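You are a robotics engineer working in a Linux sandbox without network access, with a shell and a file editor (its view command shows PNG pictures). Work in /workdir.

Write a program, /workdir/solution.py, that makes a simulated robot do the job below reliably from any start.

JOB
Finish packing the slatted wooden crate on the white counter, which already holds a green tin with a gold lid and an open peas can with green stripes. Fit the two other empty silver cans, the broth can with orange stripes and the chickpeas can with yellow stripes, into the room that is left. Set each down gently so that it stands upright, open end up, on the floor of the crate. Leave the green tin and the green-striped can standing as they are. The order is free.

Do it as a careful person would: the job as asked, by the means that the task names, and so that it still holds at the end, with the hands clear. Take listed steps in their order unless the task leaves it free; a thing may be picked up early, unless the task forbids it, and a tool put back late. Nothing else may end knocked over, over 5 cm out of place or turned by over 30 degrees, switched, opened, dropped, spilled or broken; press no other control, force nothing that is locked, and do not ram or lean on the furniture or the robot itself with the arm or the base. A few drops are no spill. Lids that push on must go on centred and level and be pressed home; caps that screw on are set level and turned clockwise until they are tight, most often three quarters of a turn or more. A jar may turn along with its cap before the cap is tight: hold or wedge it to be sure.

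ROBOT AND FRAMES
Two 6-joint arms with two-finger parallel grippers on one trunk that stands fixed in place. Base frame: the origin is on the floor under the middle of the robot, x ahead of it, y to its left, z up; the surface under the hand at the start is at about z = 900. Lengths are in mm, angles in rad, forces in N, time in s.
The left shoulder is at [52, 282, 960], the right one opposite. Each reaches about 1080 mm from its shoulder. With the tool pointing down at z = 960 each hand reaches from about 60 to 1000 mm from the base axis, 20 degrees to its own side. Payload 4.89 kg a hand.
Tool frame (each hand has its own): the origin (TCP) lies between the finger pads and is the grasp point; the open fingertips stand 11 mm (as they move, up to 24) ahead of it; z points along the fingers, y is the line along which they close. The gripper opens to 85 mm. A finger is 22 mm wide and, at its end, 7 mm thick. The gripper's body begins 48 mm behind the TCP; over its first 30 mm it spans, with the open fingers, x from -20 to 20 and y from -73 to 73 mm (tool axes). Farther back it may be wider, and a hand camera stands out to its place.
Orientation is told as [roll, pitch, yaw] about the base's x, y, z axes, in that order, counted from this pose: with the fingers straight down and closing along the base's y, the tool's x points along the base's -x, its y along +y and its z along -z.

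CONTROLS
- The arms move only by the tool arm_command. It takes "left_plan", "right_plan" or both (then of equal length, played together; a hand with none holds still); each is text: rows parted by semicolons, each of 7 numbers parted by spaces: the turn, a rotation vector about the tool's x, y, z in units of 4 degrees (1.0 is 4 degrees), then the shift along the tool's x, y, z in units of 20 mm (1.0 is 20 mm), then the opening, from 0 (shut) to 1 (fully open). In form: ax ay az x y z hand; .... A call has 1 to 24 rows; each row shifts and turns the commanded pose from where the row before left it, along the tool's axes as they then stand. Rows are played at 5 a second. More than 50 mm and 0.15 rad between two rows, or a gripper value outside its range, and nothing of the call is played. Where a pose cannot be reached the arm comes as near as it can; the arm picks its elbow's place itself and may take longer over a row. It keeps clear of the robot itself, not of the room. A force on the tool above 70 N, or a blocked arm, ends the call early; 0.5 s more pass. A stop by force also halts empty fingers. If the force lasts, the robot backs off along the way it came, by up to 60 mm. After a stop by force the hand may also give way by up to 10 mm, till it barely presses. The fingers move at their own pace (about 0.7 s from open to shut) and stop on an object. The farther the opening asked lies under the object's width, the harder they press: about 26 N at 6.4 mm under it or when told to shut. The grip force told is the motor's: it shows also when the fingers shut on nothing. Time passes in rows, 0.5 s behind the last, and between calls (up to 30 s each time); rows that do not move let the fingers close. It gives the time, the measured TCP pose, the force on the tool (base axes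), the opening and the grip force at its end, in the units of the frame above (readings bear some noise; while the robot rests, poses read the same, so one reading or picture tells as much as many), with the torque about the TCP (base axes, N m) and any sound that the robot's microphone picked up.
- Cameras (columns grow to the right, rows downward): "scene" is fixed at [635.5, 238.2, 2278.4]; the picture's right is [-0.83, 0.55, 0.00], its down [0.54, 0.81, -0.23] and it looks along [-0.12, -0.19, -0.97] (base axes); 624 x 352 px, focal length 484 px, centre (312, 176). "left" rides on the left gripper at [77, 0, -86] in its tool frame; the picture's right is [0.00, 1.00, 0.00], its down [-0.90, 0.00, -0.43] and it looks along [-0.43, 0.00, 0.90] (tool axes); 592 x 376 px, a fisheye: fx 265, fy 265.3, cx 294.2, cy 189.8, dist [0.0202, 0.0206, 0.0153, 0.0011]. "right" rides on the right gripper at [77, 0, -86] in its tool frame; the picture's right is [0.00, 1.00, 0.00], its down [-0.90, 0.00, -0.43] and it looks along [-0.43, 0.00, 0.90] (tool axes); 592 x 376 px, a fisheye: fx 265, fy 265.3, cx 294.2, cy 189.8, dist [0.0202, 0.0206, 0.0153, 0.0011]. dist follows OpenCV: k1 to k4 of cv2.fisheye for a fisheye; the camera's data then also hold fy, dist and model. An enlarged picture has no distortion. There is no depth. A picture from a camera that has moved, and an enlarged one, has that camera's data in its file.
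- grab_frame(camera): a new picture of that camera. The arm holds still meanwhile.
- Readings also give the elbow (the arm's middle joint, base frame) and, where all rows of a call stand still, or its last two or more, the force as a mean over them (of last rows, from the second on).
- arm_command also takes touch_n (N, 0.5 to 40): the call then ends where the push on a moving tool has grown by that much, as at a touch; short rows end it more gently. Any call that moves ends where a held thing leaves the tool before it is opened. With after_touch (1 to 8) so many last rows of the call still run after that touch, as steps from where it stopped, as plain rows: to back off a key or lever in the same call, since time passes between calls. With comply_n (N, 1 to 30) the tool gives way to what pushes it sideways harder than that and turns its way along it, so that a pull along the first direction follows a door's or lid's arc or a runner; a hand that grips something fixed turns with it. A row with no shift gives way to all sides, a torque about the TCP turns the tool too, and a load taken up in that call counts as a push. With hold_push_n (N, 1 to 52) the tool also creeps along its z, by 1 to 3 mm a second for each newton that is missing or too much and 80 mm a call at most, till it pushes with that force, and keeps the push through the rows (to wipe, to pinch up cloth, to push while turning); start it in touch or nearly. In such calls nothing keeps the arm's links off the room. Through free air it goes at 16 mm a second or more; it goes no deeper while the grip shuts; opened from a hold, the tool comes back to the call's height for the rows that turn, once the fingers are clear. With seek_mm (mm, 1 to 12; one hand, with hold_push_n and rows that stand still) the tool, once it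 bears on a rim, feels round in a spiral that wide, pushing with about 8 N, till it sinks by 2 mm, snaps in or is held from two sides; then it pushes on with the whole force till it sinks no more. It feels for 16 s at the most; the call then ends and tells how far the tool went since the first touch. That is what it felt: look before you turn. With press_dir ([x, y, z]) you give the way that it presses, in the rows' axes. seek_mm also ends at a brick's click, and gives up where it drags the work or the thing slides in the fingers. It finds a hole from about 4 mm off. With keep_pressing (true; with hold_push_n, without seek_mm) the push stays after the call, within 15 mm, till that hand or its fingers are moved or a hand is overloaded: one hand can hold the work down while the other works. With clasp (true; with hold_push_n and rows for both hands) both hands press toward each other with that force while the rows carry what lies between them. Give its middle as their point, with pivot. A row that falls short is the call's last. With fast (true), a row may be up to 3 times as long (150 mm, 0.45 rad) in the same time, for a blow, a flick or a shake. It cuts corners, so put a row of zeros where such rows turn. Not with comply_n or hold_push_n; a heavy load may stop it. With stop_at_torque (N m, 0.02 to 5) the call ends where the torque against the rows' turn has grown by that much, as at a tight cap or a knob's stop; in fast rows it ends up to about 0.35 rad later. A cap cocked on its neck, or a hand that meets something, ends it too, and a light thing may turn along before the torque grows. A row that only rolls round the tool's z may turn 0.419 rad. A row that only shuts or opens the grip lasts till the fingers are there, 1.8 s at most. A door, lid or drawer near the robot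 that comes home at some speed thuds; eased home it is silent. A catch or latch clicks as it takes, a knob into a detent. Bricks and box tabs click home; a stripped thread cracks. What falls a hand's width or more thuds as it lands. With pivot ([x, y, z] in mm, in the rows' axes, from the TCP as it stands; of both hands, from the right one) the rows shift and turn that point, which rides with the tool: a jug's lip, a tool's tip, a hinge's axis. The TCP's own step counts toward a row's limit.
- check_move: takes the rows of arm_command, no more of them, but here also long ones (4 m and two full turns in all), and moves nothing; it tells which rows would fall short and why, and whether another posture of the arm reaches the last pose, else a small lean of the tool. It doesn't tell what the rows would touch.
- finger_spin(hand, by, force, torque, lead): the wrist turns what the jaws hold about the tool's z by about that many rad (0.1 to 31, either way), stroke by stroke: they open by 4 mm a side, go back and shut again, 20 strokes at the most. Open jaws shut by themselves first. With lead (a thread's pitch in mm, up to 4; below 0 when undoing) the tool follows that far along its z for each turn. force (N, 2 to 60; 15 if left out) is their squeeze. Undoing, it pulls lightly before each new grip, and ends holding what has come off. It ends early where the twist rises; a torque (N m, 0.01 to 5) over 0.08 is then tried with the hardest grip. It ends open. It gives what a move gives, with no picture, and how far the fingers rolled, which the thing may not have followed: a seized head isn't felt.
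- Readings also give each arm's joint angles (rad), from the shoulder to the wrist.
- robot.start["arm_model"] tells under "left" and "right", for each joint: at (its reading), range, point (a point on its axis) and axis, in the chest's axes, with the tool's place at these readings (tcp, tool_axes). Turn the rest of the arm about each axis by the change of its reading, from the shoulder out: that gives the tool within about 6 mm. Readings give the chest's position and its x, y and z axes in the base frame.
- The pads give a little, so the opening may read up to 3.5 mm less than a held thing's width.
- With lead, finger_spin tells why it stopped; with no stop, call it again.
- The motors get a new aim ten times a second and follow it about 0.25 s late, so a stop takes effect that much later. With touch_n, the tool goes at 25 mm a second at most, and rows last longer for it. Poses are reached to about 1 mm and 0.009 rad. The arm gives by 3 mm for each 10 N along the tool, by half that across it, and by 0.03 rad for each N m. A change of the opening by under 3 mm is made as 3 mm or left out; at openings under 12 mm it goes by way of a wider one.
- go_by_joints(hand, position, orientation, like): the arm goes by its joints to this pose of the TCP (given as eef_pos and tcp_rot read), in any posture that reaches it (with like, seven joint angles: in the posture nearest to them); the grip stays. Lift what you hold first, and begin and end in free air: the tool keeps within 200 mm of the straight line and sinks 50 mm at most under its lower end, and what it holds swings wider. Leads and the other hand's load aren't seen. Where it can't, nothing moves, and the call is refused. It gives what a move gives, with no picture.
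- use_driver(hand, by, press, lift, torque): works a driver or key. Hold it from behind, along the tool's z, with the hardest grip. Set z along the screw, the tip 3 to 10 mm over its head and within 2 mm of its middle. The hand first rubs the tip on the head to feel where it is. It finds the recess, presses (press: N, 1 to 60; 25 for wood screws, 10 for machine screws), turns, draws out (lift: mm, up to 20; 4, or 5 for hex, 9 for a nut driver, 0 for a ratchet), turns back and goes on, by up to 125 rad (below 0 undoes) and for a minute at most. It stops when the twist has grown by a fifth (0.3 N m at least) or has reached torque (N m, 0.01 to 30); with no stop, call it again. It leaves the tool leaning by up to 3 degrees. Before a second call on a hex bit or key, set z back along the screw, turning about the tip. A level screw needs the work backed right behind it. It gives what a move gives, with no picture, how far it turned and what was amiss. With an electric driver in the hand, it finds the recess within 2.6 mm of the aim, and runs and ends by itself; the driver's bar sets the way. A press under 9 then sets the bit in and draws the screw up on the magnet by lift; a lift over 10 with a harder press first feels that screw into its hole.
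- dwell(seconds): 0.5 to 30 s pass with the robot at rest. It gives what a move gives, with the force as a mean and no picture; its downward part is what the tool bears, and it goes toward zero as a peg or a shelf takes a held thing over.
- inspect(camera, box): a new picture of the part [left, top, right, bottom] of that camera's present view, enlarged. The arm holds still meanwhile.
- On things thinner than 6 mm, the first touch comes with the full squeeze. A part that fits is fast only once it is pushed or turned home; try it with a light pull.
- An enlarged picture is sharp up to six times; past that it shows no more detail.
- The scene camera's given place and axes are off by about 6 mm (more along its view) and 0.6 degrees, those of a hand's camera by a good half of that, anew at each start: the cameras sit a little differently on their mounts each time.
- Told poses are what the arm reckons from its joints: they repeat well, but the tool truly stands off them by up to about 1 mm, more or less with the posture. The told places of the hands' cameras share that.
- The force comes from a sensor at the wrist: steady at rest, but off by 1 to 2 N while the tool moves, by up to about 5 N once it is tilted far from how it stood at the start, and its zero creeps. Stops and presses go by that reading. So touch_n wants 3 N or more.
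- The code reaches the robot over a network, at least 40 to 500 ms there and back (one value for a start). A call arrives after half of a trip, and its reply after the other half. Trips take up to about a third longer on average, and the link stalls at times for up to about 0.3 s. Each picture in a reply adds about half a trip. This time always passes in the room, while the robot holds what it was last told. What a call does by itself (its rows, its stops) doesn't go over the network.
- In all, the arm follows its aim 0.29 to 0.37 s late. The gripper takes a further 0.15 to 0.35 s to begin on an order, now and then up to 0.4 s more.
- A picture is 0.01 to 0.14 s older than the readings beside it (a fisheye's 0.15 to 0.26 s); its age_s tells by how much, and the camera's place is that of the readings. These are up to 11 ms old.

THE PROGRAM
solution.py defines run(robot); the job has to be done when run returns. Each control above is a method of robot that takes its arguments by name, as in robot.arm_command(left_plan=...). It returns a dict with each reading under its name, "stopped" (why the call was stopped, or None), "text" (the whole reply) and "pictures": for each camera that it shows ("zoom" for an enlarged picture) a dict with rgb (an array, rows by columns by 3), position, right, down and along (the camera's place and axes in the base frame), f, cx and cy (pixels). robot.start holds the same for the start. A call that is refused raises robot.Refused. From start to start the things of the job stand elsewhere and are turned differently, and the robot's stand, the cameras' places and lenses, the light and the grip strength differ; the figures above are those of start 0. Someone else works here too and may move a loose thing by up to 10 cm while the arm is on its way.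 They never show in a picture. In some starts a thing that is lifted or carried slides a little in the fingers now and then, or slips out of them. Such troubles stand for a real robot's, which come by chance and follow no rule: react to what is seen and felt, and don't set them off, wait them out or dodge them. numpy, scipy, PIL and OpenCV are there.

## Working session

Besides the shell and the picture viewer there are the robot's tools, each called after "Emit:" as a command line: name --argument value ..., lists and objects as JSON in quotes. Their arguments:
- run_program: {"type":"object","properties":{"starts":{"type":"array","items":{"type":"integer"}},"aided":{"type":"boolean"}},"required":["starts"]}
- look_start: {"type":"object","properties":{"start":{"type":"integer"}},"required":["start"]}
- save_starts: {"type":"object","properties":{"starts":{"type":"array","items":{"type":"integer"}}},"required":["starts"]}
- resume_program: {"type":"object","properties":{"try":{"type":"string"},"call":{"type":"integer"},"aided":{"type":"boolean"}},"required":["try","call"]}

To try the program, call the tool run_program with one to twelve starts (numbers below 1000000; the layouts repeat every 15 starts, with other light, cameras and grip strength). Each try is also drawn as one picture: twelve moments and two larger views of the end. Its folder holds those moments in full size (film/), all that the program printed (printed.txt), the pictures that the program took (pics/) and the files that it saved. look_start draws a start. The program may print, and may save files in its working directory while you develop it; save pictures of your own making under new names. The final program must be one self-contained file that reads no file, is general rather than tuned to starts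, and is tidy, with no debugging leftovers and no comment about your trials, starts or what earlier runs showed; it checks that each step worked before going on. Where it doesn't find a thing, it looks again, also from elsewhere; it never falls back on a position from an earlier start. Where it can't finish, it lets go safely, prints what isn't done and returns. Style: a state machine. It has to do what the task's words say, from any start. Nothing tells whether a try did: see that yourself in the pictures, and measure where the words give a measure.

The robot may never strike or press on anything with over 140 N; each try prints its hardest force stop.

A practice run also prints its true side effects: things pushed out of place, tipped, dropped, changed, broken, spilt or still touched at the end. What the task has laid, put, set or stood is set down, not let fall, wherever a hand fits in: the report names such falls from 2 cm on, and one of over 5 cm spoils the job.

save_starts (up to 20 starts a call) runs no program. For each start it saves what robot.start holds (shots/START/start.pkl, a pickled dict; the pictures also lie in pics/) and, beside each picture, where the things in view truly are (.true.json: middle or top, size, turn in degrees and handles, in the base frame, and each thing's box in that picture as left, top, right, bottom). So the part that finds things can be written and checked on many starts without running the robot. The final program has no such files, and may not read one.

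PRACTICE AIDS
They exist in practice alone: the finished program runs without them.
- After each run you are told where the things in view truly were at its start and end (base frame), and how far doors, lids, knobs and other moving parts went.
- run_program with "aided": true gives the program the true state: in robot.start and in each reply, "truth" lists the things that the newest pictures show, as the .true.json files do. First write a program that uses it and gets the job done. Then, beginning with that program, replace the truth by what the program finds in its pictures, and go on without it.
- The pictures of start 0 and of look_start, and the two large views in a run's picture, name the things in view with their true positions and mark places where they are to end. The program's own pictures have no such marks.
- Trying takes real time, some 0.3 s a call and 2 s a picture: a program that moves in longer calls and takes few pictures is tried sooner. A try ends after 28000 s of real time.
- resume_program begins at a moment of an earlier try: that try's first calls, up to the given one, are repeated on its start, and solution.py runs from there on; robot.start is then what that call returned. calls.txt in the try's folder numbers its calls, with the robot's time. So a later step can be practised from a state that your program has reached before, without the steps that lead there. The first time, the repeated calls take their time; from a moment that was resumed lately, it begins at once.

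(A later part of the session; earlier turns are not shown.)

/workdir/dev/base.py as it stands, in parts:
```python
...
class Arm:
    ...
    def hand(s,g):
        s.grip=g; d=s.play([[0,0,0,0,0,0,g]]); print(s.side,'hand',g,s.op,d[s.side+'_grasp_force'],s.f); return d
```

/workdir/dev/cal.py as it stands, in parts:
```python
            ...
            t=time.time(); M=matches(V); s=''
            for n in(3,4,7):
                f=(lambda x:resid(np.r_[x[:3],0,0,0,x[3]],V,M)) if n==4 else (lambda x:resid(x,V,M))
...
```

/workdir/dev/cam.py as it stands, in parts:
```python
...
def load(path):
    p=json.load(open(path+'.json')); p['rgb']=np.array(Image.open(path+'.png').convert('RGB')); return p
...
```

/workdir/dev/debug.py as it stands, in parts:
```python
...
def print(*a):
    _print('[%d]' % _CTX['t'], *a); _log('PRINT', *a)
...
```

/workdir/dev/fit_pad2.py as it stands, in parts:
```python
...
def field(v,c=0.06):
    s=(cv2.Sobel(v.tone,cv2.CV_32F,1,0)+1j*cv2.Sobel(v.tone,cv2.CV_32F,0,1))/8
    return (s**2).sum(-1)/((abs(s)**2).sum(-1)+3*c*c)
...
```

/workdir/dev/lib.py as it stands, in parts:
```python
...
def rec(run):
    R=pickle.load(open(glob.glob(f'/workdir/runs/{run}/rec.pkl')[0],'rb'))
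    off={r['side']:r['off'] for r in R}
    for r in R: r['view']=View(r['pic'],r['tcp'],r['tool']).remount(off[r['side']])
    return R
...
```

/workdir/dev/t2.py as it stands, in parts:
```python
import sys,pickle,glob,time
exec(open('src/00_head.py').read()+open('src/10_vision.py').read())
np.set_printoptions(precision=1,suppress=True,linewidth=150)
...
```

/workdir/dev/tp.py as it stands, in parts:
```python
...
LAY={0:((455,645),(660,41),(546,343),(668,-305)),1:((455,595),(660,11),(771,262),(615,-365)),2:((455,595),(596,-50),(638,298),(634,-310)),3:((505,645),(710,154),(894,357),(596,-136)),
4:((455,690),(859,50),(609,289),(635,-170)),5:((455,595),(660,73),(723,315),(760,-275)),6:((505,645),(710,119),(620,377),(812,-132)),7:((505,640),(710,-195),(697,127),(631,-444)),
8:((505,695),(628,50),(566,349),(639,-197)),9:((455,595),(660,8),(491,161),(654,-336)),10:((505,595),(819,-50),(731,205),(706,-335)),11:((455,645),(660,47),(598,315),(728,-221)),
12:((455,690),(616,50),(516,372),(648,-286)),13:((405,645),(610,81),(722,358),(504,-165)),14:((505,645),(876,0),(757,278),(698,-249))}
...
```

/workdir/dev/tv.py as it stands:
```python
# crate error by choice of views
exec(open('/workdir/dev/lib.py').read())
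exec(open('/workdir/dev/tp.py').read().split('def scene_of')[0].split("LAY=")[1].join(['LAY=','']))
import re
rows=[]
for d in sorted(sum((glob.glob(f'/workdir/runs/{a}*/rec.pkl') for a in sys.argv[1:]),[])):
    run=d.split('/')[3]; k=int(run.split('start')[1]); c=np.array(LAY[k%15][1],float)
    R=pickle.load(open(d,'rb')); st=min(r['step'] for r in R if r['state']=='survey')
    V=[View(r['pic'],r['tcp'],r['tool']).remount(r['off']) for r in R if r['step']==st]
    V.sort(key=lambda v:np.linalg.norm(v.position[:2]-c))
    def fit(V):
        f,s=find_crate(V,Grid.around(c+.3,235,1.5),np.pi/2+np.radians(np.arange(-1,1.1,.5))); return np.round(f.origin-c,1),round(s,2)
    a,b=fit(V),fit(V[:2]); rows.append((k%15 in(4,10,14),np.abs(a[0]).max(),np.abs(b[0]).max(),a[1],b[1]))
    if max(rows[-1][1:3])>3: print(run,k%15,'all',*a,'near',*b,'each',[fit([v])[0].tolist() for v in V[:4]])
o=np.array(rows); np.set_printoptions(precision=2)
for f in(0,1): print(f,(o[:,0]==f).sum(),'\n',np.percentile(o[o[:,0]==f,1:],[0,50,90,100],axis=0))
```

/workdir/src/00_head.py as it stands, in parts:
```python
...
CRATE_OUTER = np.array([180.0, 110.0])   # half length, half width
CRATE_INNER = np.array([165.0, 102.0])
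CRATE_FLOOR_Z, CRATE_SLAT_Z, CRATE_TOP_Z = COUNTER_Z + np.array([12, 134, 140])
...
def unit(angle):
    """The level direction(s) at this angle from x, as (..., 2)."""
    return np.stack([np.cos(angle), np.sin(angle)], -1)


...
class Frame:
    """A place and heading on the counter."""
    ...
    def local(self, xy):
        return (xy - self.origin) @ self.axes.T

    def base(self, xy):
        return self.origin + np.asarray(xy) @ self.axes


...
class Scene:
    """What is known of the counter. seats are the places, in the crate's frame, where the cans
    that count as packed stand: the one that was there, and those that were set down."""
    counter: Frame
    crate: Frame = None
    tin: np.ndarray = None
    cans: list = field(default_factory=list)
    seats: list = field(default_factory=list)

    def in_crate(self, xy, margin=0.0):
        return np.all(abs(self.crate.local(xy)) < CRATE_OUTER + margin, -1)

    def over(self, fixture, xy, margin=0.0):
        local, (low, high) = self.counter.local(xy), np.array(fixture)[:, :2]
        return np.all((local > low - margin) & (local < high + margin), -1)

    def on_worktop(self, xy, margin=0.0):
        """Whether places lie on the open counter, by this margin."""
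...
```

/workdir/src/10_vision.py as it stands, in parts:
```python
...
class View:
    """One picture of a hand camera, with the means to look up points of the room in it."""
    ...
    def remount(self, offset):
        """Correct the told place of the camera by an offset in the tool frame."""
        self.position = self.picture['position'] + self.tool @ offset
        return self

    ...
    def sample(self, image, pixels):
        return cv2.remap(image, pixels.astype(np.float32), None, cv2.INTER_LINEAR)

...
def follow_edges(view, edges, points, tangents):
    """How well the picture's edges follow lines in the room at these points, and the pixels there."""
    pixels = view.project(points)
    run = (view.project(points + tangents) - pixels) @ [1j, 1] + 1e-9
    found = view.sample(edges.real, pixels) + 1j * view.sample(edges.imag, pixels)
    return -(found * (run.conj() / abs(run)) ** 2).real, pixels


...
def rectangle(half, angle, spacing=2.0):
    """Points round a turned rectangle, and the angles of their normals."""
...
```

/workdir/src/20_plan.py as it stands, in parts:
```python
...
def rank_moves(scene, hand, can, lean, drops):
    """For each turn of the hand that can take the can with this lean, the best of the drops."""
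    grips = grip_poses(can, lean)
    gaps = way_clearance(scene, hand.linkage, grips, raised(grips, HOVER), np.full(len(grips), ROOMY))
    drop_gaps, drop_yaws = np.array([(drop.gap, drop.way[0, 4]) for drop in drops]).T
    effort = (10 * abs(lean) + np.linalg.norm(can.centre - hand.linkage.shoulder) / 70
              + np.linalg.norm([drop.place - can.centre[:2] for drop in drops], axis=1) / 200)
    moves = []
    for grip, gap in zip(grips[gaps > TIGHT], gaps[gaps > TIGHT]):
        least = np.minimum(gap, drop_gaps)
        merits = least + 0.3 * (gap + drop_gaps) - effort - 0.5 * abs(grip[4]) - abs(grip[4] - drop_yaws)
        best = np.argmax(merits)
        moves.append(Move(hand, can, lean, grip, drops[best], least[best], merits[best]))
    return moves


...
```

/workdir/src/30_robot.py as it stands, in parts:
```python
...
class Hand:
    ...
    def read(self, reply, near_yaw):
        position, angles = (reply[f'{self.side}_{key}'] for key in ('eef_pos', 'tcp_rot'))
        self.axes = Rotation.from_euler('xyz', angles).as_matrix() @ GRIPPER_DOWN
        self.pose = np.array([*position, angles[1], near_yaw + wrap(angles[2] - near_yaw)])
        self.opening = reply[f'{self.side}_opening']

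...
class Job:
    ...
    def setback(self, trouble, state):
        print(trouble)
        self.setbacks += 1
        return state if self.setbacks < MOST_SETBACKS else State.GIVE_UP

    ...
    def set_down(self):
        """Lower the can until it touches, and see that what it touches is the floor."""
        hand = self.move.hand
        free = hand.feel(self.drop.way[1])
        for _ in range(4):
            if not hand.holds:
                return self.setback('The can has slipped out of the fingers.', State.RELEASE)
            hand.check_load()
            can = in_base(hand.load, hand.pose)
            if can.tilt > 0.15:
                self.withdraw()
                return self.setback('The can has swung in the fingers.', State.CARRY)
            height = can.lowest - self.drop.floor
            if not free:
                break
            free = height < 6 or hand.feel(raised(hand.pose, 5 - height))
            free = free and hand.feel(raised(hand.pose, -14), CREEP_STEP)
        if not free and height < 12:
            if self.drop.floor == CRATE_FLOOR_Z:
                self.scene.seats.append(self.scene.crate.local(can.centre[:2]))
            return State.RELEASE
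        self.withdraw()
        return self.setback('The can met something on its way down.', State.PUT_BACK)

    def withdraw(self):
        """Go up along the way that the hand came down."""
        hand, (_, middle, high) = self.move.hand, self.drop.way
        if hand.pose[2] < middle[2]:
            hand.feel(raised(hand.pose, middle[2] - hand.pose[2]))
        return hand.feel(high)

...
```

Emit:
run_program --starts '[109,97,62,100,77,92,78,74]' --aided true

```text
start 109: the program ran to its end; ended at 57 s after 38 calls; force stops 0; side effects: none; picture: runs/019_start109/film.png
truly, at the start (base frame, mm): empty can middle [635.0, -170.0, 955.0], turned -57.0 degrees; crate top [859.0, 50.0, 912.0], turned -90.0 degrees; empty can middle [609.0, 289.0, 955.0], turned 169.0 degrees; empty can middle [809.0, 170.0, 967.0], turned -90.0 degrees; tea tin middle [904.0, 165.0, 969.0], turned -90.0 degrees; tin lid middle [904.0, 165.0, 1024.0], turned -90.0 degrees; slatted crate middle [859.0, 50.0, 970.0], turned -90.0 degrees
truly, at the end (base frame, mm): empty can middle [635.0, -170.0, 955.0], turned -57.0 degrees; crate top [859.0, 50.0, 912.0], turned -90.0 degrees; empty can middle [609.0, 289.0, 955.0], turned 169.0 degrees; empty can middle [809.0, 170.0, 967.0], turned -90.0 degrees; tea tin middle [904.0, 165.0, 969.0], turned -90.0 degrees
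truly, parts that move: left cafe curtain slides from 0 (shut) to 300 (open) mm: 0 at the start, 0 to 0 on the way, 0 at the end

start 97: the program ran to its end; ended at 57 s after 38 calls; force stops 0; side effects: none; picture: runs/019_start97/film.png
truly, at the start (base frame, mm): empty can middle [631.0, -444.0, 955.0], turned -46.0 degrees; crate top [710.0, -195.0, 912.0], turned -90.0 degrees; empty can middle [697.0, 127.0, 955.0], turned -10.0 degrees; empty can middle [660.0, -75.0, 967.0], turned -90.0 degrees; tea tin middle [755.0, -80.0, 969.0], turned -90.0 degrees; slatted crate middle [710.0, -195.0, 970.0], turned -90.0 degrees; tin lid middle [755.0, -80.0, 1024.0], turned -90.0 degrees
truly, at the end (base frame, mm): empty can middle [631.0, -444.0, 955.0], turned -46.0 degrees; crate top [710.0, -195.0, 912.0], turned -90.0 degrees; empty can middle [697.0, 127.0, 955.0], turned -10.0 degrees; empty can middle [660.0, -75.0, 967.0], turned -90.0 degrees; tea tin middle [755.0, -80.0, 969.0], turned -90.0 degrees
truly, parts that move: cutlery top drawer slides from 0 (shut) to 400 (open) mm: 0 at the start, 0 to 0 on the way, 0 at the end; left cafe curtain slides from 0 (shut) to 300 (open) mm: 0 at the start, 0 to 0 on the way, 0 at the end

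start 62: the program ran to its end; ended at 65 s after 38 calls; force stops 0; side effects: none; picture: runs/019_start62/film.png
truly, at the start (base frame, mm): empty can middle [634.0, -310.0, 955.0], turned -40.0 degrees; crate top [596.0, -50.0, 912.0], turned -90.0 degrees; empty can middle [638.0, 298.0, 955.0], turned 105.0 degrees; empty can middle [546.0, 70.0, 967.0], turned -90.0 degrees; tea tin middle [641.0, 65.0, 969.0], turned -90.0 degrees; slatted crate middle [596.0, -50.0, 970.0], turned -90.0 degrees; tin lid middle [641.0, 65.0, 1024.0], turned -90.0 degrees; cutlery top drawer middle [674.0, -235.0, 754.0], slid to 0.0 (shut 0.0, open 400.0)
truly, at the end (base frame, mm): empty can middle [634.0, -310.0, 955.0], turned -40.0 degrees; crate top [596.0, -50.0, 912.0], turned -90.0 degrees; empty can middle [638.0, 298.0, 955.0], turned 105.0 degrees; empty can middle [546.0, 70.0, 967.0], turned -90.0 degrees; tea tin middle [641.0, 65.0, 969.0], turned -90.0 degrees
truly, parts that move: cutlery top drawer slides from 0 (shut) to 400 (open) mm: 0 at the start, 0 to 0 on the way, 0 at the end

start 100: the program ran to its end; ended at 60 s after 38 calls; force stops 0; side effects: none; picture: runs/019_start100/film.png
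truly, at the start (base frame, mm): empty can middle [706.0, -335.0, 955.0], turned -106.0 degrees; crate top [819.0, -50.0, 912.0], turned -90.0 degrees; empty can middle [731.0, 205.0, 955.0], turned -53.0 degrees; empty can middle [769.0, 70.0, 967.0], turned -90.0 degrees; tea tin middle [864.0, 65.0, 969.0], turned -90.0 degrees; tin lid middle [864.0, 65.0, 1024.0], turned -90.0 degrees
truly, at the end (base frame, mm): empty can middle [706.0, -335.0, 955.0], turned -106.0 degrees; crate top [819.0, -50.0, 912.0], turned -90.0 degrees; empty can middle [731.0, 205.0, 955.0], turned -53.0 degrees; empty can middle [769.0, 70.0, 967.0], turned -90.0 degrees; tea tin middle [864.0, 65.0, 969.0], turned -90.0 degrees

start 77: the program ran to its end; ended at 60 s after 38 calls; force stops 0; side effects: none; picture: runs/019_start77/film.png
truly, at the start (base frame, mm): empty can middle [634.0, -310.0, 955.0], turned -40.0 degrees; crate top [596.0, -50.0, 912.0], turned -90.0 degrees; empty can middle [638.0, 298.0, 955.0], turned 105.0 degrees; empty can middle [546.0, 70.0, 967.0], turned -90.0 degrees; tea tin middle [641.0, 65.0, 969.0], turned -90.0 degrees; slatted crate middle [596.0, -50.0, 970.0], turned -90.0 degrees; tin lid middle [641.0, 65.0, 1024.0], turned -90.0 degrees; cutlery top drawer middle [674.0, -235.0, 754.0], slid to 0.0 (shut 0.0, open 400.0)
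truly, at the end (base frame, mm): empty can middle [634.0, -310.0, 955.0], turned -40.0 degrees; crate top [596.0, -50.0, 912.0], turned -90.0 degrees; empty can middle [638.0, 298.0, 955.0], turned 105.0 degrees; empty can middle [546.0, 70.0, 967.0], turned -90.0 degrees; tea tin middle [641.0, 65.0, 969.0], turned -90.0 degrees
truly, parts that move: cutlery top drawer slides from 0 (shut) to 400 (open) mm: 0 at the start, 0 to 0 on the way, 0 at the end

start 92: the program ran to its end; ended at 74 s after 38 calls; force stops 0; side effects: none; picture: runs/019_start92/film.png
truly, at the start (base frame, mm): empty can middle [634.0, -310.0, 955.0], turned -40.0 degrees; crate top [596.0, -50.0, 912.0], turned -90.0 degrees; empty can middle [638.0, 298.0, 955.0], turned 105.0 degrees; empty can middle [546.0, 70.0, 967.0], turned -90.0 degrees; tea tin middle [641.0, 65.0, 969.0], turned -90.0 degrees; tin lid middle [641.0, 65.0, 1024.0], turned -90.0 degrees; slatted crate middle [596.0, -50.0, 970.0], turned -90.0 degrees
truly, at the end (base frame, mm): empty can middle [634.0, -310.0, 955.0], turned -40.0 degrees; crate top [596.0, -50.0, 912.0], turned -90.0 degrees; empty can middle [638.0, 298.0, 955.0], turned 105.0 degrees; empty can middle [546.0, 70.0, 967.0], turned -90.0 degrees; tea tin middle [641.0, 65.0, 969.0], turned -90.0 degrees

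start 78: the program ran to its end; ended at 64 s after 38 calls; force stops 0; side effects: none; picture: runs/019_start78/film.png
truly, at the start (base frame, mm): empty can middle [596.0, -136.0, 955.0], turned -158.0 degrees; crate top [710.0, 154.0, 912.0], turned -90.0 degrees; empty can middle [894.0, 357.0, 955.0], turned 19.0 degrees; empty can middle [660.0, 274.0, 967.0], turned -90.0 degrees; tea tin middle [755.0, 269.0, 969.0], turned -90.0 degrees; tin lid middle [755.0, 269.0, 1024.0], turned -90.0 degrees; slatted crate middle [710.0, 154.0, 970.0], turned -90.0 degrees
truly, at the end (base frame, mm): empty can middle [596.0, -136.0, 955.0], turned -158.0 degrees; crate top [710.0, 154.0, 912.0], turned -90.0 degrees; empty can middle [894.0, 357.0, 955.0], turned 19.0 degrees; empty can middle [660.0, 274.0, 967.0], turned -90.0 degrees; tea tin middle [755.0, 269.0, 969.0], turned -90.0 degrees
truly, parts that move: tea drawer slides from 0 (shut) to 400 (open) mm: 0 at the start, 0 to 0 on the way, 0 at the end; grinder switch turns from -28 (shut) to 28 (open) degrees: -28 at the start, -28 to -28 on the way, -28 at the end

start 74: the program ran to its end; ended at 58 s after 38 calls; force stops 0; side effects: none; picture: runs/019_start74/film.png
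truly, at the start (base frame, mm): empty can middle [698.0, -249.0, 955.0], turned 145.0 degrees; crate top [876.0, 0.0, 912.0], turned -90.0 degrees; empty can middle [757.0, 278.0, 955.0], turned -103.0 degrees; empty can middle [826.0, 120.0, 967.0], turned -90.0 degrees; tea tin middle [921.0, 115.0, 969.0], turned -90.0 degrees; tin lid middle [921.0, 115.0, 1024.0], turned -90.0 degrees; dosing cup middle [850.0, 545.0, 939.0], turned -90.0 degrees; tea drawer middle [723.0, 315.0, 754.0], slid to 0.0 (shut 0.0, open 400.0); grinder switch middle [920.0, 484.0, 954.0], turned to -28.0 degrees (shut -28.0, open 28.0); coffee grinder middle [880.0, 545.0, 988.0], turned -90.0 degrees; cutlery top drawer middle [724.0, -185.0, 754.0], slid to 0.0 (shut 0.0, open 400.0)
truly, at the end (base frame, mm): empty can middle [698.0, -249.0, 955.0], turned 145.0 degrees; crate top [876.0, 0.0, 912.0], turned -90.0 degrees; empty can middle [757.0, 278.0, 955.0], turned -103.0 degrees; empty can middle [826.0, 120.0, 967.0], turned -90.0 degrees; tea tin middle [921.0, 115.0, 969.0], turned -90.0 degrees
truly, parts that move: tea drawer slides from 0 (shut) to 400 (open) mm: 0 at the start, 0 to 0 on the way, 0 at the end; grinder switch turns from -28 (shut) to 28 (open) degrees: -28 at the start, -28 to -28 on the way, -28 at the end; cutlery top drawer slides from 0 (shut) to 400 (open) mm: 0 at the start, 0 to 0 on the way, 0 at the end
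```

```bash
cd /workdir; sed -i "s/for name,V in((.*$/for name,V in(('first',[r['view'] for r in R if r['side']==side and r['step']<=2]),('orient',[r['view'] for r in R if r['side']==side and r['step']<=1])):/; s/for n in(3,4,7)/for n in(3,4)/" dev/cal.py; python3 dev/tv.py 019 > /tmp/a.txt & python3 dev/cal.py $(ls runs | grep ^019); wait; cat /tmp/a.txt; grep '#1[35] ' runs/019_start109/log.txt; python3 -c "
import pickle,numpy as np
from scipy.spatial.transform import Rotation as R
np.set_printoptions(precision=2,suppress=True)
for r in pickle.load(open('runs/019_start109/rec.pkl','rb')):
    p=r['pic']; A=np.array([p[k] for k in('right','down','along')]); print(r['side'],(p['position']-r['tcp'])@r['tool'],np.round(A@r['tool'],3).ravel().tolist(),p['f'],p['cx'],p['cy'])
"
```

```text
100 left first 649 0.45  [-0.51  0.22 -0.28] 0.29 [-0.95  0.32 -0.11  0.87] 0.29
100 left orient 190 0.40  [-0.49  0.39 -0.24] 0.26 [-1.02  0.53 -0.04  0.98] 0.27
100 right first 437 1.05  [ 0.11 -0.2   0.09] 0.96 [-0.05 -0.08  0.    0.61] 1.00
100 right orient 111 0.61  [0.65 0.32 0.11] 0.57 [ 0.78  0.34  0.17 -0.26] 0.59
109 left first 386 0.58  [ 0.57 -0.1   0.11] 0.46 [ 0.66 -0.09  0.07 -0.22] 0.44
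109 left orient 104 0.61  [ 0.74 -0.08  0.21] 0.47 [ 0.95 -0.08  0.12 -0.52] 0.47
109 right first 394 0.95  [0.   0.41 0.02] 0.82 [ 0.23  0.37  0.1  -0.47] 0.82
109 right orient 107 0.95  [-0.58  0.16  0.09] 0.92 [-1.33  0.   -0.18  1.17] 0.87
t62 left first 353 0.48  [-0.08 -0.3  -0.08] 0.52 [-0.02 -0.2  -0.09 -0.33] 0.52
t62 left orient 91 0.42  [-0.38 -0.1   0.07] 0.46 [-2.69  0.38  0.91  4.73] 0.44
t62 right first 310 1.12  [-0.11  0.07  0.22] 1.14 [-0.01  0.12  0.21  0.26] 1.22
t62 right orient 64 1.60  [0.49 0.41 0.44] 1.59 [-0.97  0.12 -0.26  2.51] 1.45
t74 left first 561 0.37  [-0.35 -0.41 -0.15] 0.31 [-0.57 -0.44 -0.08  0.49] 0.31
t74 left orient 155 0.33  [-0.34 -0.36 -0.11] 0.27 [-0.15 -0.37 -0.18 -0.39] 0.25
t74 right first 426 1.03  [-0.2  -0.5  -0.06] 0.88 [-0.63 -0.45 -0.2   0.81] 0.91
t74 right orient 122 0.66  [-0.08 -0.53 -0.01] 0.65 [-0.65 -0.62 -0.21  1.06] 0.61
t77 left first 382 0.67  [-0.25 -0.35 -0.32] 0.58 [-0.02 -0.17 -0.4  -0.84] 0.54
t77 left orient 90 0.69  [-0.47 -0.27 -0.43] 0.50 [-1.13 -0.13 -0.17  1.69] 0.42
t77 right first 350 0.76  [-0.23 -0.02  0.44] 0.54 [-0.28 -0.09  0.49 -0.32] 0.57
t77 right orient 76 0.81  [-0.51 -0.02  0.52] 0.49 [ 0.42  0.23  0.89 -1.68] 0.45
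t78 left first 492 0.56  [ 0.27  0.28 -0.32] 0.48 [ 0.25  0.29 -0.31  0.05] 0.48
t78 left orient 124 0.67  [ 0.21  0.21 -0.44] 0.61 [ 0.7   0.22 -0.55 -0.96] 0.62
t78 right first 309 1.04  [-0.35  0.11  0.36] 0.86 [-0.14  0.01  0.46 -0.52] 0.87
t78 right orient 71 0.70  [-0.15  0.05  0.44] 0.64 [ 0.83  0.25  0.92 -1.61] 0.62
t92 left first 308 0.69  [ 0.06 -0.46 -0.15] 0.70 [ 0.08 -0.41 -0.15 -0.18] 0.69
t92 left orient 70 0.44  [ 0.38 -0.67 -0.33] 0.49 [-0.07 -0.79 -0.21  1.11] 0.54
t92 right first 379 1.19  [-0.26  0.47  0.11] 1.16 [-0.3   0.43  0.14 -0.17] 1.17
t92 right orient 90 3.39  [-0.23  0.12  0.21] 3.49 [-1.7  -0.29 -0.47  2.45] 3.48
t97 left first 401 0.55  [-0.1   0.23  0.54] 0.45 [-0.01  0.27  0.51 -0.26] 0.46
t97 left orient 123 0.73  [-0.06  0.42  0.75] 0.50 [-1.14  0.77  1.16  2.18] 0.53
t97 right first 344 0.83  [0.14 0.5  0.21] 0.76 [-0.02  0.49  0.16  0.3 ] 0.73
t97 right orient 106 0.52  [0.74 0.69 0.33] 0.41 [ 0.76  0.69  0.33 -0.05] 0.41
019_start100 10 all [-5.2 -2.2] 0.84 near [-2.2 -2.2] 0.89 each [[0.8, -2.2], [-9.7, -0.7], [0.8, 2.3], [-6.7, -3.7]]
019_start109 4 all [ 2.3 -5.2] 0.8 near [ 2.3 -5.2] 0.77 each [[0.8, -3.7], [2.3, 2.3], [-77.2, 51.8], [0.8, -3.7]]
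019_start77 2 all [-0.7 -0.7] 0.85 near [-5.2 -0.7] 0.86 each [[6.8, 0.8], [-6.7, -3.7], [-0.7, -2.2], [-0.7, -0.7]]
019_start97 7 all [-0.7 -5.2] 0.87 near [-0.7 -3.7] 0.89 each [[-0.7, -3.7], [-8.2, -6.7], [0.8, -5.2], [-0.7, -5.2]]
0 5 
 [[0.7  2.2  0.85 0.85]
 [2.2  2.3  0.86 0.89]
 [4.   4.6  0.91 0.93]
 [5.2  5.2  0.93 0.94]]
1 3 
 [[2.3  0.7  0.8  0.77]
 [5.2  2.2  0.82 0.81]
 [5.2  4.6  0.84 0.87]
 [5.2  5.2  0.84 0.89]]
  #15 t 22.0 right 7 rows  [560.4, -119.8, 1299.5] [-0.004, -0.148, -0.002] op 85.3 f [-1.0, -0.7, -0.1]  
left [ 76.98   0.   -85.09] [-0.0, 1.0, 0.002, -0.902, 0.0, -0.431, -0.431, -0.002, 0.902] 265.0 294.2 189.8
left [ 76.79  -0.12 -84.83] [-0.001, 1.0, 0.001, -0.902, -0.0, -0.431, -0.431, -0.001, 0.902] 265.0 294.2 189.8
left [ 76.79  -0.15 -85.23] [-0.001, 1.0, 0.001, -0.903, -0.001, -0.431, -0.431, -0.001, 0.903] 265.0 294.2 189.8
right [ 76.89  -0.22 -85.8 ] [-0.0, 1.0, 0.0, -0.903, 0.0, -0.43, -0.43, -0.0, 0.903] 265.0 294.2 189.8
right [ 77.16  -0.32 -85.83] [0.0, 1.0, 0.001, -0.903, 0.0, -0.43, -0.43, -0.0, 0.903] 265.0 294.2 189.8
right [ 76.98  -0.23 -85.49] [-0.0, 1.0, 0.001, -0.902, 0.0, -0.431, -0.431, -0.001, 0.902] 265.0 294.2 189.8
left [ 77.21  -0.14 -85.1 ] [-0.0, 1.0, 0.002, -0.902, 0.001, -0.431, -0.431, -0.002, 0.902] 265.0 294.2 189.8
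left [ 76.68  -0.19 -84.91] [-0.0, 1.0, 0.001, -0.903, -0.0, -0.43, -0.43, -0.001, 0.903] 265.0 294.2 189.8
left [ 76.74  -0.4  -84.84] [-0.0, 1.0, 0.001, -0.903, 0.0, -0.431, -0.431, -0.0, 0.903] 265.0 294.2 189.8
right [ 77.11  -0.49 -85.87] [0.001, 1.0, 0.001, -0.902, 0.001, -0.431, -0.431, -0.001, 0.902] 265.0 294.2 189.8
right [ 77.16  -0.44 -85.75] [-0.0, 1.0, 0.0, -0.902, -0.0, -0.431, -0.431, -0.0, 0.902] 265.0 294.2 189.8
right [ 77.2   -0.25 -85.48] [-0.0, 1.0, 0.001, -0.902, 0.0, -0.432, -0.432, -0.001, 0.902] 265.0 294.2 189.8
```

```bash
cd /workdir; cat > dev/tr.py <<'E'
# crate refinement by occluding edges
exec(open('/workdir/dev/lib.py').read())
exec(open('/workdir/dev/tp.py').read().split('def scene_of')[0].split("LAY=")[1].join(['LAY=','']))
def refine(views, crate, power=2, faint=0.0, blur=1.0):
    (outer, out), (inner, within) = rectangle(CRATE_OUTER, 0, 12.0), rectangle(CRATE_INNER, 0, 12.0)
    xy, faces = np.vstack([outer, inner]), unit(np.concatenate([out, within + np.pi]))
    z = np.where(abs(xy[:, 0]) >= CRATE_INNER[0], CRATE_TOP_Z, CRATE_SLAT_Z)
    tries = [Frame(crate.origin + (x, y), crate.angle + a) for x, y, a in
             itertools.product(np.arange(-9, 10, 1.), np.arange(-9, 10, 1.), np.radians(np.arange(-1.5, 1.6, .5)))]
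    points = np.array([np.column_stack([f.base(xy), z]) for f in tries])
    tangents = np.column_stack([faces[:, ::-1] @ crate.axes, 0 * z])
    out=[]
    for view in views:
        found, pixels = follow_edges(view, ndimage.gaussian_filter(view.edges, blur), points, tangents)
        occl = ((crate.local(view.position[:2]) - xy) * faces).sum(1) < 0
        d=np.linalg.norm(view.position-[*crate.origin,CRATE_TOP_Z])
        f=found*view.sample(view.mask,pixels)
        out.append((f@occl,f@~occl,d))
    return tries,out
rows=[]
for d in sorted(sum((glob.glob(f'/workdir/runs/{a}*/rec.pkl') for a in sys.argv[2:]),[])):
    run=d.split('/')[3]; k=int(run.split('start')[1]); c=np.array(LAY[k%15][1],float)
    R=pickle.load(open(d,'rb')); st=min(r['step'] for r in R if r['state']=='survey')
    V=[View(r['pic'],r['tcp'],r['tool']).remount(r['off']) for r in R if r['step']==st]
    tries,out=refine(V,Frame(c+.3,np.pi/2))
    rows.append((run,k,np.array([[*(f.origin-c),np.degrees(f.angle)-90] for f in tries]),out))
pickle.dump(rows,open(sys.argv[1],'wb'))
E
time (python3 dev/tr.py /tmp/r1.pkl 011 012 016 019 & python3 dev/tr.py /tmp/r2.pkl 010 013 014 015; wait); python3 - <<'E'
import pickle,numpy as np
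np.set_printoptions(precision=1,suppress=True)
R=pickle.load(open('/tmp/r1.pkl','rb'))+pickle.load(open('/tmp/r2.pkl','rb'))
for power in(0,1,2,4):
  for faint in(0,.3,1):
    e=np.array([T[np.argmax(sum((a+faint*b)/d**power for a,b,d in o))] for run,k,T,o in R]); far=np.array([k%15 in(4,10,14) for _,k,_,_ in R])
    print(power,faint,'rms',np.sqrt((e**2).mean(0)),'mean',e.mean(0),'p90,max',np.percentile(abs(e[:,:2]).max(1),[90,100]),'far',np.percentile(abs(e[far,:2]).max(1),[50,90,100]))
E
```

```text
0 0 rms [2.8 2.9 0.4] mean [-2.   0.4  0.2] p90,max [5.7 7.7] far [3.7 5.7 6.7]
0 0.3 rms [2.3 2.4 0.4] mean [-1.6 -0.5  0.2] p90,max [5.2 6.7] far [3.7 5.7 5.7]
0 1 rms [1.6 2.6 0.4] mean [-0.6 -1.4  0.2] p90,max [4.7 6.7] far [2.7 4.1 4.7]
1 0 rms [2.3 2.4 0.3] mean [-1.3  0.2  0.1] p90,max [5.2 6.7] far [3.7 5.7 6.7]
1 0.3 rms [2.  2.1 0.3] mean [-1.1 -0.6  0.2] p90,max [4.7 6.7] far [2.7 5.1 5.7]
1 1 rms [1.6 2.  0.4] mean [-0.6 -1.2  0.2] p90,max [3.7 5.7] far [2.7 3.7 4.7]
2 0 rms [2.  2.4 0.3] mean [-0.9  0.1  0.1] p90,max [4.7 6.7] far [3.7 5.7 6.7]
2 0.3 rms [1.9 2.1 0.3] mean [-0.9 -0.8  0.2] p90,max [4.7 5.7] far [2.7 5.7 5.7]
2 1 rms [1.6 1.9 0.4] mean [-0.6 -1.2  0.3] p90,max [3.7 5.7] far [2.7 3.7 4.7]
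4 0 rms [1.9 2.3 0.2] mean [-0.7 -0.1  0.1] p90,max [4.2 6.7] far [3.7 5.7 6.7]
4 0.3 rms [1.7 2.1 0.3] mean [-0.6 -0.9  0.1] p90,max [3.7 5.7] far [2.7 5.7 5.7]
4 1 rms [1.7 1.9 0.4] mean [-0.6 -1.2  0.2] p90,max [3.7 5.7] far [2.7 3.7 4.7]
real	0m50.455s
user	1m33.903s
sys	0m5.001s
```

```bash
cd /workdir; python3 - <<'E'
def sub(p, *pairs):
    s=open(p).read()
    for a,b in pairs:
        assert s.count(a)==1,(p,a)
        s=s.replace(a,b)
    open(p,'w').write(s)
sub('src/00_head.py',('''    """What is known of the counter. seats are the places, in the crate's frame, where the cans
    that count as packed stand: the one that was there, and those that were set down."""
''','''    """What is known of the counter.

    seats are the places, in the crate's frame, where the cans that count as packed stand: the one
    that was there, and those that were set down. snags are places that a can did not get down to.
    """
'''),('''    seats: list = field(default_factory=list)
''','''    seats: list = field(default_factory=list)
    snags: list = field(default_factory=list)
'''))
sub('src/20_plan.py',('''    effort = (10 * abs(lean) + np.linalg.norm(can.centre - hand.linkage.shoulder) / 70
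              + np.linalg.norm([drop.place - can.centre[:2] for drop in drops], axis=1) / 200)
''','''    places = np.array([drop.place for drop in drops])
    effort = (10 * abs(lean) + np.linalg.norm(can.centre - hand.linkage.shoulder) / 70
              + np.linalg.norm(places - can.centre[:2], axis=1) / 200
              + sum(8 * (np.linalg.norm(places - snag, axis=1) < 10) for snag in scene.snags))
'''))
sub('src/30_robot.py',('''        self.withdraw()
        return self.setback('The can met something''','''        self.scene.snags.append(self.drop.place)
        self.withdraw()
        return self.setback('The can met something'''))
E
./build.sh dev; rm -rf src_v3; cp -r src src_v3; cat dev/sumlog.py
```

```text
1362 solution.py
import sys,re,glob
for f in sorted(glob.glob(f'/workdir/runs/{sys.argv[1]}*/log.txt')):
    L=open(f).read().splitlines(); out=[]
    for l in L:
        if l.startswith('  move'): m=re.match(r'  move (\w+) \[(.*?)\] gap (\S+)',l); g=m[2].split(); out.append(f'{m[1][0]} p{g[3]} y{g[4]} gap{m[3]}')
        elif l.startswith('  load') and 'centre' in l: out.append('load'+re.sub(r'\s+','',re.search(r'\[(.*?)\]',l)[1]))
        elif l.startswith('PRINT') and 'Both' not in l: out.append('!!'+l[6:])
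        elif 'stopped' in l and 'TEXT' not in l and '14 rows' not in l: out.append('STOP '+l[2:140])
        elif 'stopped' in l and 'TEXT' not in l: out.append('touch'+re.search(r'f \[.*, (.*?)\]',l)[1])
    print(f.split('/')[3],' | '.join(out))
```

Emit:
run_program --starts '[109,115,119,124,130,134,139,145,149,154,160,164]' --aided true

```text
start 109: the program ran to its end; ended at 232 s after 136 calls; force stops 0; side effects: none; picture: runs/020_start109/film.png
truly, at the start (base frame, mm): empty can middle [635.0, -170.0, 955.0], turned -57.0 degrees; crate top [859.0, 50.0, 912.0], turned -90.0 degrees; empty can middle [609.0, 289.0, 955.0], turned 169.0 degrees; empty can middle [809.0, 170.0, 967.0], turned -90.0 degrees; tea tin middle [904.0, 165.0, 969.0], turned -90.0 degrees; tin lid middle [904.0, 165.0, 1024.0], turned -90.0 degrees; slatted crate middle [859.0, 50.0, 970.0], turned -90.0 degrees
truly, at the end (base frame, mm): empty can middle [848.0, 39.0, 967.0], turned -57.0 degrees; crate top [859.0, 50.0, 912.0], turned -90.0 degrees; empty can middle [901.0, -30.0, 967.0], turned 140.0 degrees; empty can middle [809.0, 170.0, 967.0], turned -90.0 degrees; tea tin middle [904.0, 165.0, 969.0], turned -90.0 degrees
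truly, parts that move: left cafe curtain slides from 0 (shut) to 300 (open) mm: 0 at the start, 0 to 0 on the way, 0 at the end; grinder switch turns from -28 (shut) to 28 (open) degrees: -28 at the start, -28 to -28 on the way, -28 at the end; tea drawer slides from 0 (shut) to 400 (open) mm: 0 at the start, 0 to 0 on the way, 0 at the end; cutlery top drawer slides from 0 (shut) to 400 (open) mm: 0 at the start, 0 to 0 on the way, 0 at the end
[232] Both cans stand in the crate.

start 115: the program ran to its end; ended at 236 s after 139 calls; force stops 0; side effects: none; picture: runs/020_start115/film.png
truly, at the start (base frame, mm): empty can middle [706.0, -335.0, 955.0], turned -106.0 degrees; crate top [819.0, -50.0, 912.0], turned -90.0 degrees; empty can middle [731.0, 205.0, 955.0], turned -53.0 degrees; empty can middle [769.0, 70.0, 967.0], turned -90.0 degrees; tea tin middle [864.0, 65.0, 969.0], turned -90.0 degrees; tin lid middle [864.0, 65.0, 1024.0], turned -90.0 degrees
truly, at the end (base frame, mm): empty can middle [863.0, -129.0, 967.0], turned -98.0 degrees; crate top [819.0, -50.0, 912.0], turned -90.0 degrees; empty can middle [774.0, -59.0, 967.0], turned 73.0 degrees; empty can middle [769.0, 70.0, 967.0], turned -90.0 degrees; tea tin middle [864.0, 65.0, 969.0], turned -90.0 degrees
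truly, parts that move: cutlery top drawer slides from 0 (shut) to 400 (open) mm: 0 at the start, 0 to 0 on the way, 0 at the end; left cafe curtain slides from 0 (shut) to 300 (open) mm: 0 at the start, 0 to 0 on the way, 0 at the end; tea drawer slides from 0 (shut) to 400 (open) mm: 0 at the start, 0 to 0 on the way, 0 at the end
[235] Both cans stand in the crate.

start 119: the program ran to its end; ended at 240 s after 137 calls; force stops 0; side effects: none; picture: runs/020_start119/film.png
truly, at the start (base frame, mm): empty can middle [698.0, -249.0, 955.0], turned 145.0 degrees; crate top [876.0, 0.0, 912.0], turned -90.0 degrees; empty can middle [757.0, 278.0, 955.0], turned -103.0 degrees; empty can middle [826.0, 120.0, 967.0], turned -90.0 degrees; tea tin middle [921.0, 115.0, 969.0], turned -90.0 degrees
truly, at the end (base frame, mm): empty can middle [915.0, -76.0, 967.0], turned 147.0 degrees; crate top [876.0, 0.0, 912.0], turned -90.0 degrees; empty can middle [846.0, -10.0, 967.0], turned -179.0 degrees; empty can middle [826.0, 120.0, 967.0], turned -90.0 degrees; tea tin middle [921.0, 115.0, 969.0], turned -90.0 degrees
truly, parts that move: left cafe curtain slides from 0 (shut) to 300 (open) mm: 0 at the start, 0 to 0 on the way, 0 at the end; cutlery top drawer slides from 0 (shut) to 400 (open) mm: 0 at the start, 0 to 0 on the way, 0 at the end; grinder switch turns from -28 (shut) to 28 (open) degrees: -28 at the start, -28 to -28 on the way, -28 at the end; tea drawer slides from 0 (shut) to 400 (open) mm: 0 at the start, 0 to 0 on the way, 0 at the end
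[239] Both cans stand in the crate.

start 124: the program ran to its end; ended at 254 s after 136 calls; force stops 0; side effects: none; picture: runs/020_start124/film.png
truly, at the start (base frame, mm): empty can middle [635.0, -170.0, 955.0], turned -57.0 degrees; crate top [859.0, 50.0, 912.0], turned -90.0 degrees; empty can middle [609.0, 289.0, 955.0], turned 170.0 degrees; empty can middle [809.0, 170.0, 967.0], turned -90.0 degrees; tea tin middle [904.0, 165.0, 969.0], turned -90.0 degrees; cutlery top drawer middle [674.0, -135.0, 754.0], slid to 0.0 (shut 0.0, open 400.0); tin lid middle [904.0, 165.0, 1024.0], turned -90.0 degrees; slatted crate middle [859.0, 50.0, 970.0], turned -90.0 degrees
truly, at the end (base frame, mm): empty can middle [844.0, 46.0, 967.0], turned -56.0 degrees; crate top [859.0, 50.0, 912.0], turned -90.0 degrees; empty can middle [898.0, -23.0, 967.0], turned 140.0 degrees; empty can middle [809.0, 170.0, 967.0], turned -90.0 degrees; tea tin middle [904.0, 165.0, 969.0], turned -90.0 degrees
truly, parts that move: cutlery top drawer slides from 0 (shut) to 400 (open) mm: 0 at the start, 0 to 0 on the way, 0 at the end; left cafe curtain slides from 0 (shut) to 300 (open) mm: 0 at the start, 0 to 0 on the way, 0 at the end; grinder switch turns from -28 (shut) to 28 (open) degrees: -28 at the start, -28 to -28 on the way, -28 at the end; tea drawer slides from 0 (shut) to 400 (open) mm: 0 at the start, 0 to 0 on the way, 0 at the end
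[253] Both cans stand in the crate.

start 130: the program ran to its end; ended at 266 s after 139 calls; force stops 0; side effects: none; picture: runs/020_start130/film.png
truly, at the start (base frame, mm): empty can middle [706.0, -335.0, 955.0], turned -106.0 degrees; crate top [819.0, -50.0, 912.0], turned -90.0 degrees; empty can middle [731.0, 205.0, 955.0], turned -53.0 degrees; empty can middle [769.0, 70.0, 967.0], turned -90.0 degrees; tea tin middle [864.0, 65.0, 969.0], turned -90.0 degrees; tin lid middle [864.0, 65.0, 1024.0], turned -90.0 degrees; slatted crate middle [819.0, -50.0, 970.0], turned -90.0 degrees; tea drawer middle [723.0, 265.0, 754.0], slid to 0.0 (shut 0.0, open 400.0)
truly, at the end (base frame, mm): empty can middle [859.0, -128.0, 967.0], turned -76.0 degrees; crate top [819.0, -50.0, 912.0], turned -90.0 degrees; empty can middle [777.0, -60.0, 967.0], turned 68.0 degrees; empty can middle [769.0, 70.0, 967.0], turned -90.0 degrees; tea tin middle [864.0, 65.0, 969.0], turned -90.0 degrees
truly, parts that move: tea drawer slides from 0 (shut) to 400 (open) mm: 0 at the start, 0 to 0 on the way, 0 at the end; cutlery top drawer slides from 0 (shut) to 400 (open) mm: 0 at the start, 0 to 0 on the way, 0 at the end; left cafe curtain slides from 0 (shut) to 300 (open) mm: 0 at the start, 0 to 0 on the way, 0 at the end
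[266] Both cans stand in the crate.

start 134: the program ran to its end; ended at 291 s after 135 calls; force stops 0; side effects: none; picture: runs/020_start134/film.png
truly, at the start (base frame, mm): empty can middle [698.0, -249.0, 955.0], turned 145.0 degrees; crate top [876.0, 0.0, 912.0], turned -90.0 degrees; empty can middle [757.0, 278.0, 955.0], turned -103.0 degrees; empty can middle [826.0, 120.0, 967.0], turned -90.0 degrees; tea tin middle [921.0, 115.0, 969.0], turned -90.0 degrees; slatted crate middle [876.0, 0.0, 970.0], turned -90.0 degrees
truly, at the end (base frame, mm): empty can middle [846.0, -20.0, 967.0], turned 152.0 degrees; crate top [876.0, 0.0, 912.0], turned -90.0 degrees; empty can middle [917.0, -88.0, 967.0], turned -104.0 degrees; empty can middle [826.0, 120.0, 967.0], turned -90.0 degrees; tea tin middle [921.0, 115.0, 969.0], turned -90.0 degrees
truly, parts that move: grinder switch turns from -28 (shut) to 28 (open) degrees: -28 at the start, -28 to -28 on the way, -28 at the end; tea drawer slides from 0 (shut) to 400 (open) mm: 0 at the start, 0 to 0 on the way, 0 at the end; cutlery top drawer slides from 0 (shut) to 400 (open) mm: 0 at the start, 0 to 0 on the way, 0 at the end; left cafe curtain slides from 0 (shut) to 300 (open) mm: 0 at the start, 0 to 0 on the way, 0 at the end
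[290] Both cans stand in the crate.

start 139: the program ran to its end; ended at 220 s after 133 calls; force stops 0; side effects: none; picture: runs/020_start139/film.png
truly, at the start (base frame, mm): empty can middle [635.0, -170.0, 955.0], turned -57.0 degrees; crate top [859.0, 50.0, 912.0], turned -90.0 degrees; empty can middle [609.0, 289.0, 955.0], turned 169.0 degrees; empty can middle [809.0, 170.0, 967.0], turned -90.0 degrees; tea tin middle [904.0, 165.0, 969.0], turned -90.0 degrees
truly, at the end (base frame, mm): empty can middle [819.0, 14.0, 967.0], turned -57.0 degrees; crate top [859.0, 50.0, 912.0], turned -90.0 degrees; empty can middle [898.0, -26.0, 967.0], turned 141.0 degrees; empty can middle [809.0, 170.0, 967.0], turned -90.0 degrees; tea tin middle [904.0, 165.0, 969.0], turned -90.0 degrees
truly, parts that move: left cafe curtain slides from 0 (shut) to 300 (open) mm: 0 at the start, 0 to 0 on the way, 0 at the end; grinder switch turns from -28 (shut) to 28 (open) degrees: -28 at the start, -28 to -28 on the way, -28 at the end; tea drawer slides from 0 (shut) to 400 (open) mm: 0 at the start, 0 to 0 on the way, 0 at the end; cutlery top drawer slides from 0 (shut) to 400 (open) mm: 0 at the start, 0 to 0 on the way, 0 at the end
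[219] Both cans stand in the crate.

start 145: the program ran to its end; ended at 258 s after 138 calls; force stops 0; side effects: none; picture: runs/020_start145/film.png
truly, at the start (base frame, mm): empty can middle [706.0, -335.0, 955.0], turned -106.0 degrees; crate top [819.0, -50.0, 912.0], turned -90.0 degrees; empty can middle [731.0, 205.0, 955.0], turned -53.0 degrees; empty can middle [769.0, 70.0, 967.0], turned -90.0 degrees; tea tin middle [864.0, 65.0, 969.0], turned -90.0 degrees
truly, at the end (base frame, mm): empty can middle [861.0, -128.0, 967.0], turned -74.0 degrees; crate top [819.0, -50.0, 912.0], turned -90.0 degrees; empty can middle [797.0, -59.0, 967.0], turned 71.0 degrees; empty can middle [769.0, 70.0, 967.0], turned -90.0 degrees; tea tin middle [864.0, 65.0, 969.0], turned -90.0 degrees
truly, parts that move: cutlery top drawer slides from 0 (shut) to 400 (open) mm: 0 at the start, 0 to 0 on the way, 0 at the end; left cafe curtain slides from 0 (shut) to 300 (open) mm: 0 at the start, 0 to 0 on the way, 0 at the end; tea drawer slides from 0 (shut) to 400 (open) mm: 0 at the start, 0 to 0 on the way, 0 at the end
[257] Both cans stand in the crate.

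start 149: the program ran to its end; ended at 288 s after 137 calls; force stops 0; side effects: none; picture: runs/020_start149/film.png
truly, at the start (base frame, mm): empty can middle [698.0, -249.0, 955.0], turned 145.0 degrees; crate top [876.0, 0.0, 912.0], turned -90.0 degrees; empty can middle [757.0, 278.0, 955.0], turned -103.0 degrees; empty can middle [826.0, 120.0, 967.0], turned -90.0 degrees; tea tin middle [921.0, 115.0, 969.0], turned -90.0 degrees
truly, at the end (base frame, mm): empty can middle [918.0, -77.0, 967.0], turned 146.0 degrees; empty can middle [847.0, -10.0, 967.0], turned -179.0 degrees; empty can middle [826.0, 120.0, 967.0], turned -90.0 degrees; tea tin middle [921.0, 115.0, 969.0], turned -90.0 degrees
truly, parts that move: left cafe curtain slides from 0 (shut) to 300 (open) mm: 0 at the start, 0 to 0 on the way, 0 at the end; cutlery top drawer slides from 0 (shut) to 400 (open) mm: 0 at the start, 0 to 0 on the way, 0 at the end; grinder switch turns from -28 (shut) to 28 (open) degrees: -28 at the start, -28 to -28 on the way, -28 at the end; tea drawer slides from 0 (shut) to 400 (open) mm: 0 at the start, 0 to 0 on the way, 0 at the end
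[287] Both cans stand in the crate.

start 154: the program ran to its end; ended at 240 s after 136 calls; force stops 0; side effects: none; picture: runs/020_start154/film.png
truly, at the start (base frame, mm): empty can middle [635.0, -170.0, 955.0], turned -57.0 degrees; crate top [859.0, 50.0, 912.0], turned -90.0 degrees; empty can middle [609.0, 289.0, 955.0], turned 170.0 degrees; empty can middle [809.0, 170.0, 967.0], turned -90.0 degrees; tea tin middle [904.0, 165.0, 969.0], turned -90.0 degrees
truly, at the end (base frame, mm): empty can middle [848.0, 41.0, 967.0], turned -51.0 degrees; empty can middle [900.0, -24.0, 967.0], turned 144.0 degrees; empty can middle [809.0, 170.0, 967.0], turned -90.0 degrees; tea tin middle [904.0, 165.0, 969.0], turned -90.0 degrees
truly, parts that move: left cafe curtain slides from 0 (shut) to 300 (open) mm: 0 at the start, 0 to 0 on the way, 0 at the end; grinder switch turns from -28 (shut) to 28 (open) degrees: -28 at the start, -28 to -28 on the way, -28 at the end; tea drawer slides from 0 (shut) to 400 (open) mm: 0 at the start, 0 to 0 on the way, 0 at the end; cutlery top drawer slides from 0 (shut) to 400 (open) mm: 0 at the start, 0 to 0 on the way, 0 at the end
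[239] Both cans stand in the crate.

start 160: the program ran to its end; ended at 266 s after 137 calls; force stops 0; side effects: none; picture: runs/020_start160/film.png
truly, at the start (base frame, mm): empty can middle [706.0, -335.0, 955.0], turned -106.0 degrees; crate top [819.0, -50.0, 912.0], turned -90.0 degrees; empty can middle [731.0, 205.0, 955.0], turned -53.0 degrees; empty can middle [769.0, 70.0, 967.0], turned -90.0 degrees; tea tin middle [864.0, 65.0, 969.0], turned -90.0 degrees; slatted crate middle [819.0, -50.0, 970.0], turned -90.0 degrees; cutlery top drawer middle [724.0, -235.0, 754.0], slid to 0.0 (shut 0.0, open 400.0); tin lid middle [864.0, 65.0, 1024.0], turned -90.0 degrees
truly, at the end (base frame, mm): empty can middle [858.0, -125.0, 967.0], turned -94.0 degrees; crate top [819.0, -50.0, 912.0], turned -90.0 degrees; empty can middle [793.0, -60.0, 967.0], turned 71.0 degrees; empty can middle [769.0, 70.0, 967.0], turned -90.0 degrees; tea tin middle [864.0, 65.0, 969.0], turned -90.0 degrees
truly, parts that move: cutlery top drawer slides from 0 (shut) to 400 (open) mm: 0 at the start, 0 to 0 on the way, 0 at the end; left cafe curtain slides from 0 (shut) to 300 (open) mm: 0 at the start, 0 to 0 on the way, 0 at the end; tea drawer slides from 0 (shut) to 400 (open) mm: 0 at the start, 0 to 0 on the way, 0 at the end
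[265] Both cans stand in the crate.

start 164: the program ran to its end; ended at 270 s after 134 calls; force stops 0; side effects: none; picture: runs/020_start164/film.png
truly, at the start (base frame, mm): empty can middle [698.0, -249.0, 955.0], turned 145.0 degrees; crate top [876.0, 0.0, 912.0], turned -90.0 degrees; empty can middle [757.0, 278.0, 955.0], turned -103.0 degrees; empty can middle [826.0, 120.0, 967.0], turned -90.0 degrees; tea tin middle [921.0, 115.0, 969.0], turned -90.0 degrees; cutlery top drawer middle [724.0, -185.0, 754.0], slid to 0.0 (shut 0.0, open 400.0)
truly, at the end (base frame, mm): empty can middle [863.0, -7.0, 967.0], turned 145.0 degrees; crate top [876.0, 0.0, 912.0], turned -90.0 degrees; empty can middle [918.0, -90.0, 967.0], turned -105.0 degrees; empty can middle [826.0, 120.0, 967.0], turned -90.0 degrees; tea tin middle [921.0, 115.0, 969.0], turned -90.0 degrees
truly, parts that move: cutlery top drawer slides from 0 (shut) to 400 (open) mm: 0 at the start, 0 to 0 on the way, 0 at the end; left cafe curtain slides from 0 (shut) to 300 (open) mm: 0 at the start, 0 to 0 on the way, 0 at the end; tea drawer slides from 0 (shut) to 400 (open) mm: 0 at the start, 0 to 0 on the way, 0 at the end; grinder switch turns from -28 (shut) to 28 (open) degrees: -28 at the start, -28 to -28 on the way, -28 at the end
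[269] Both cans stand in the crate.
```

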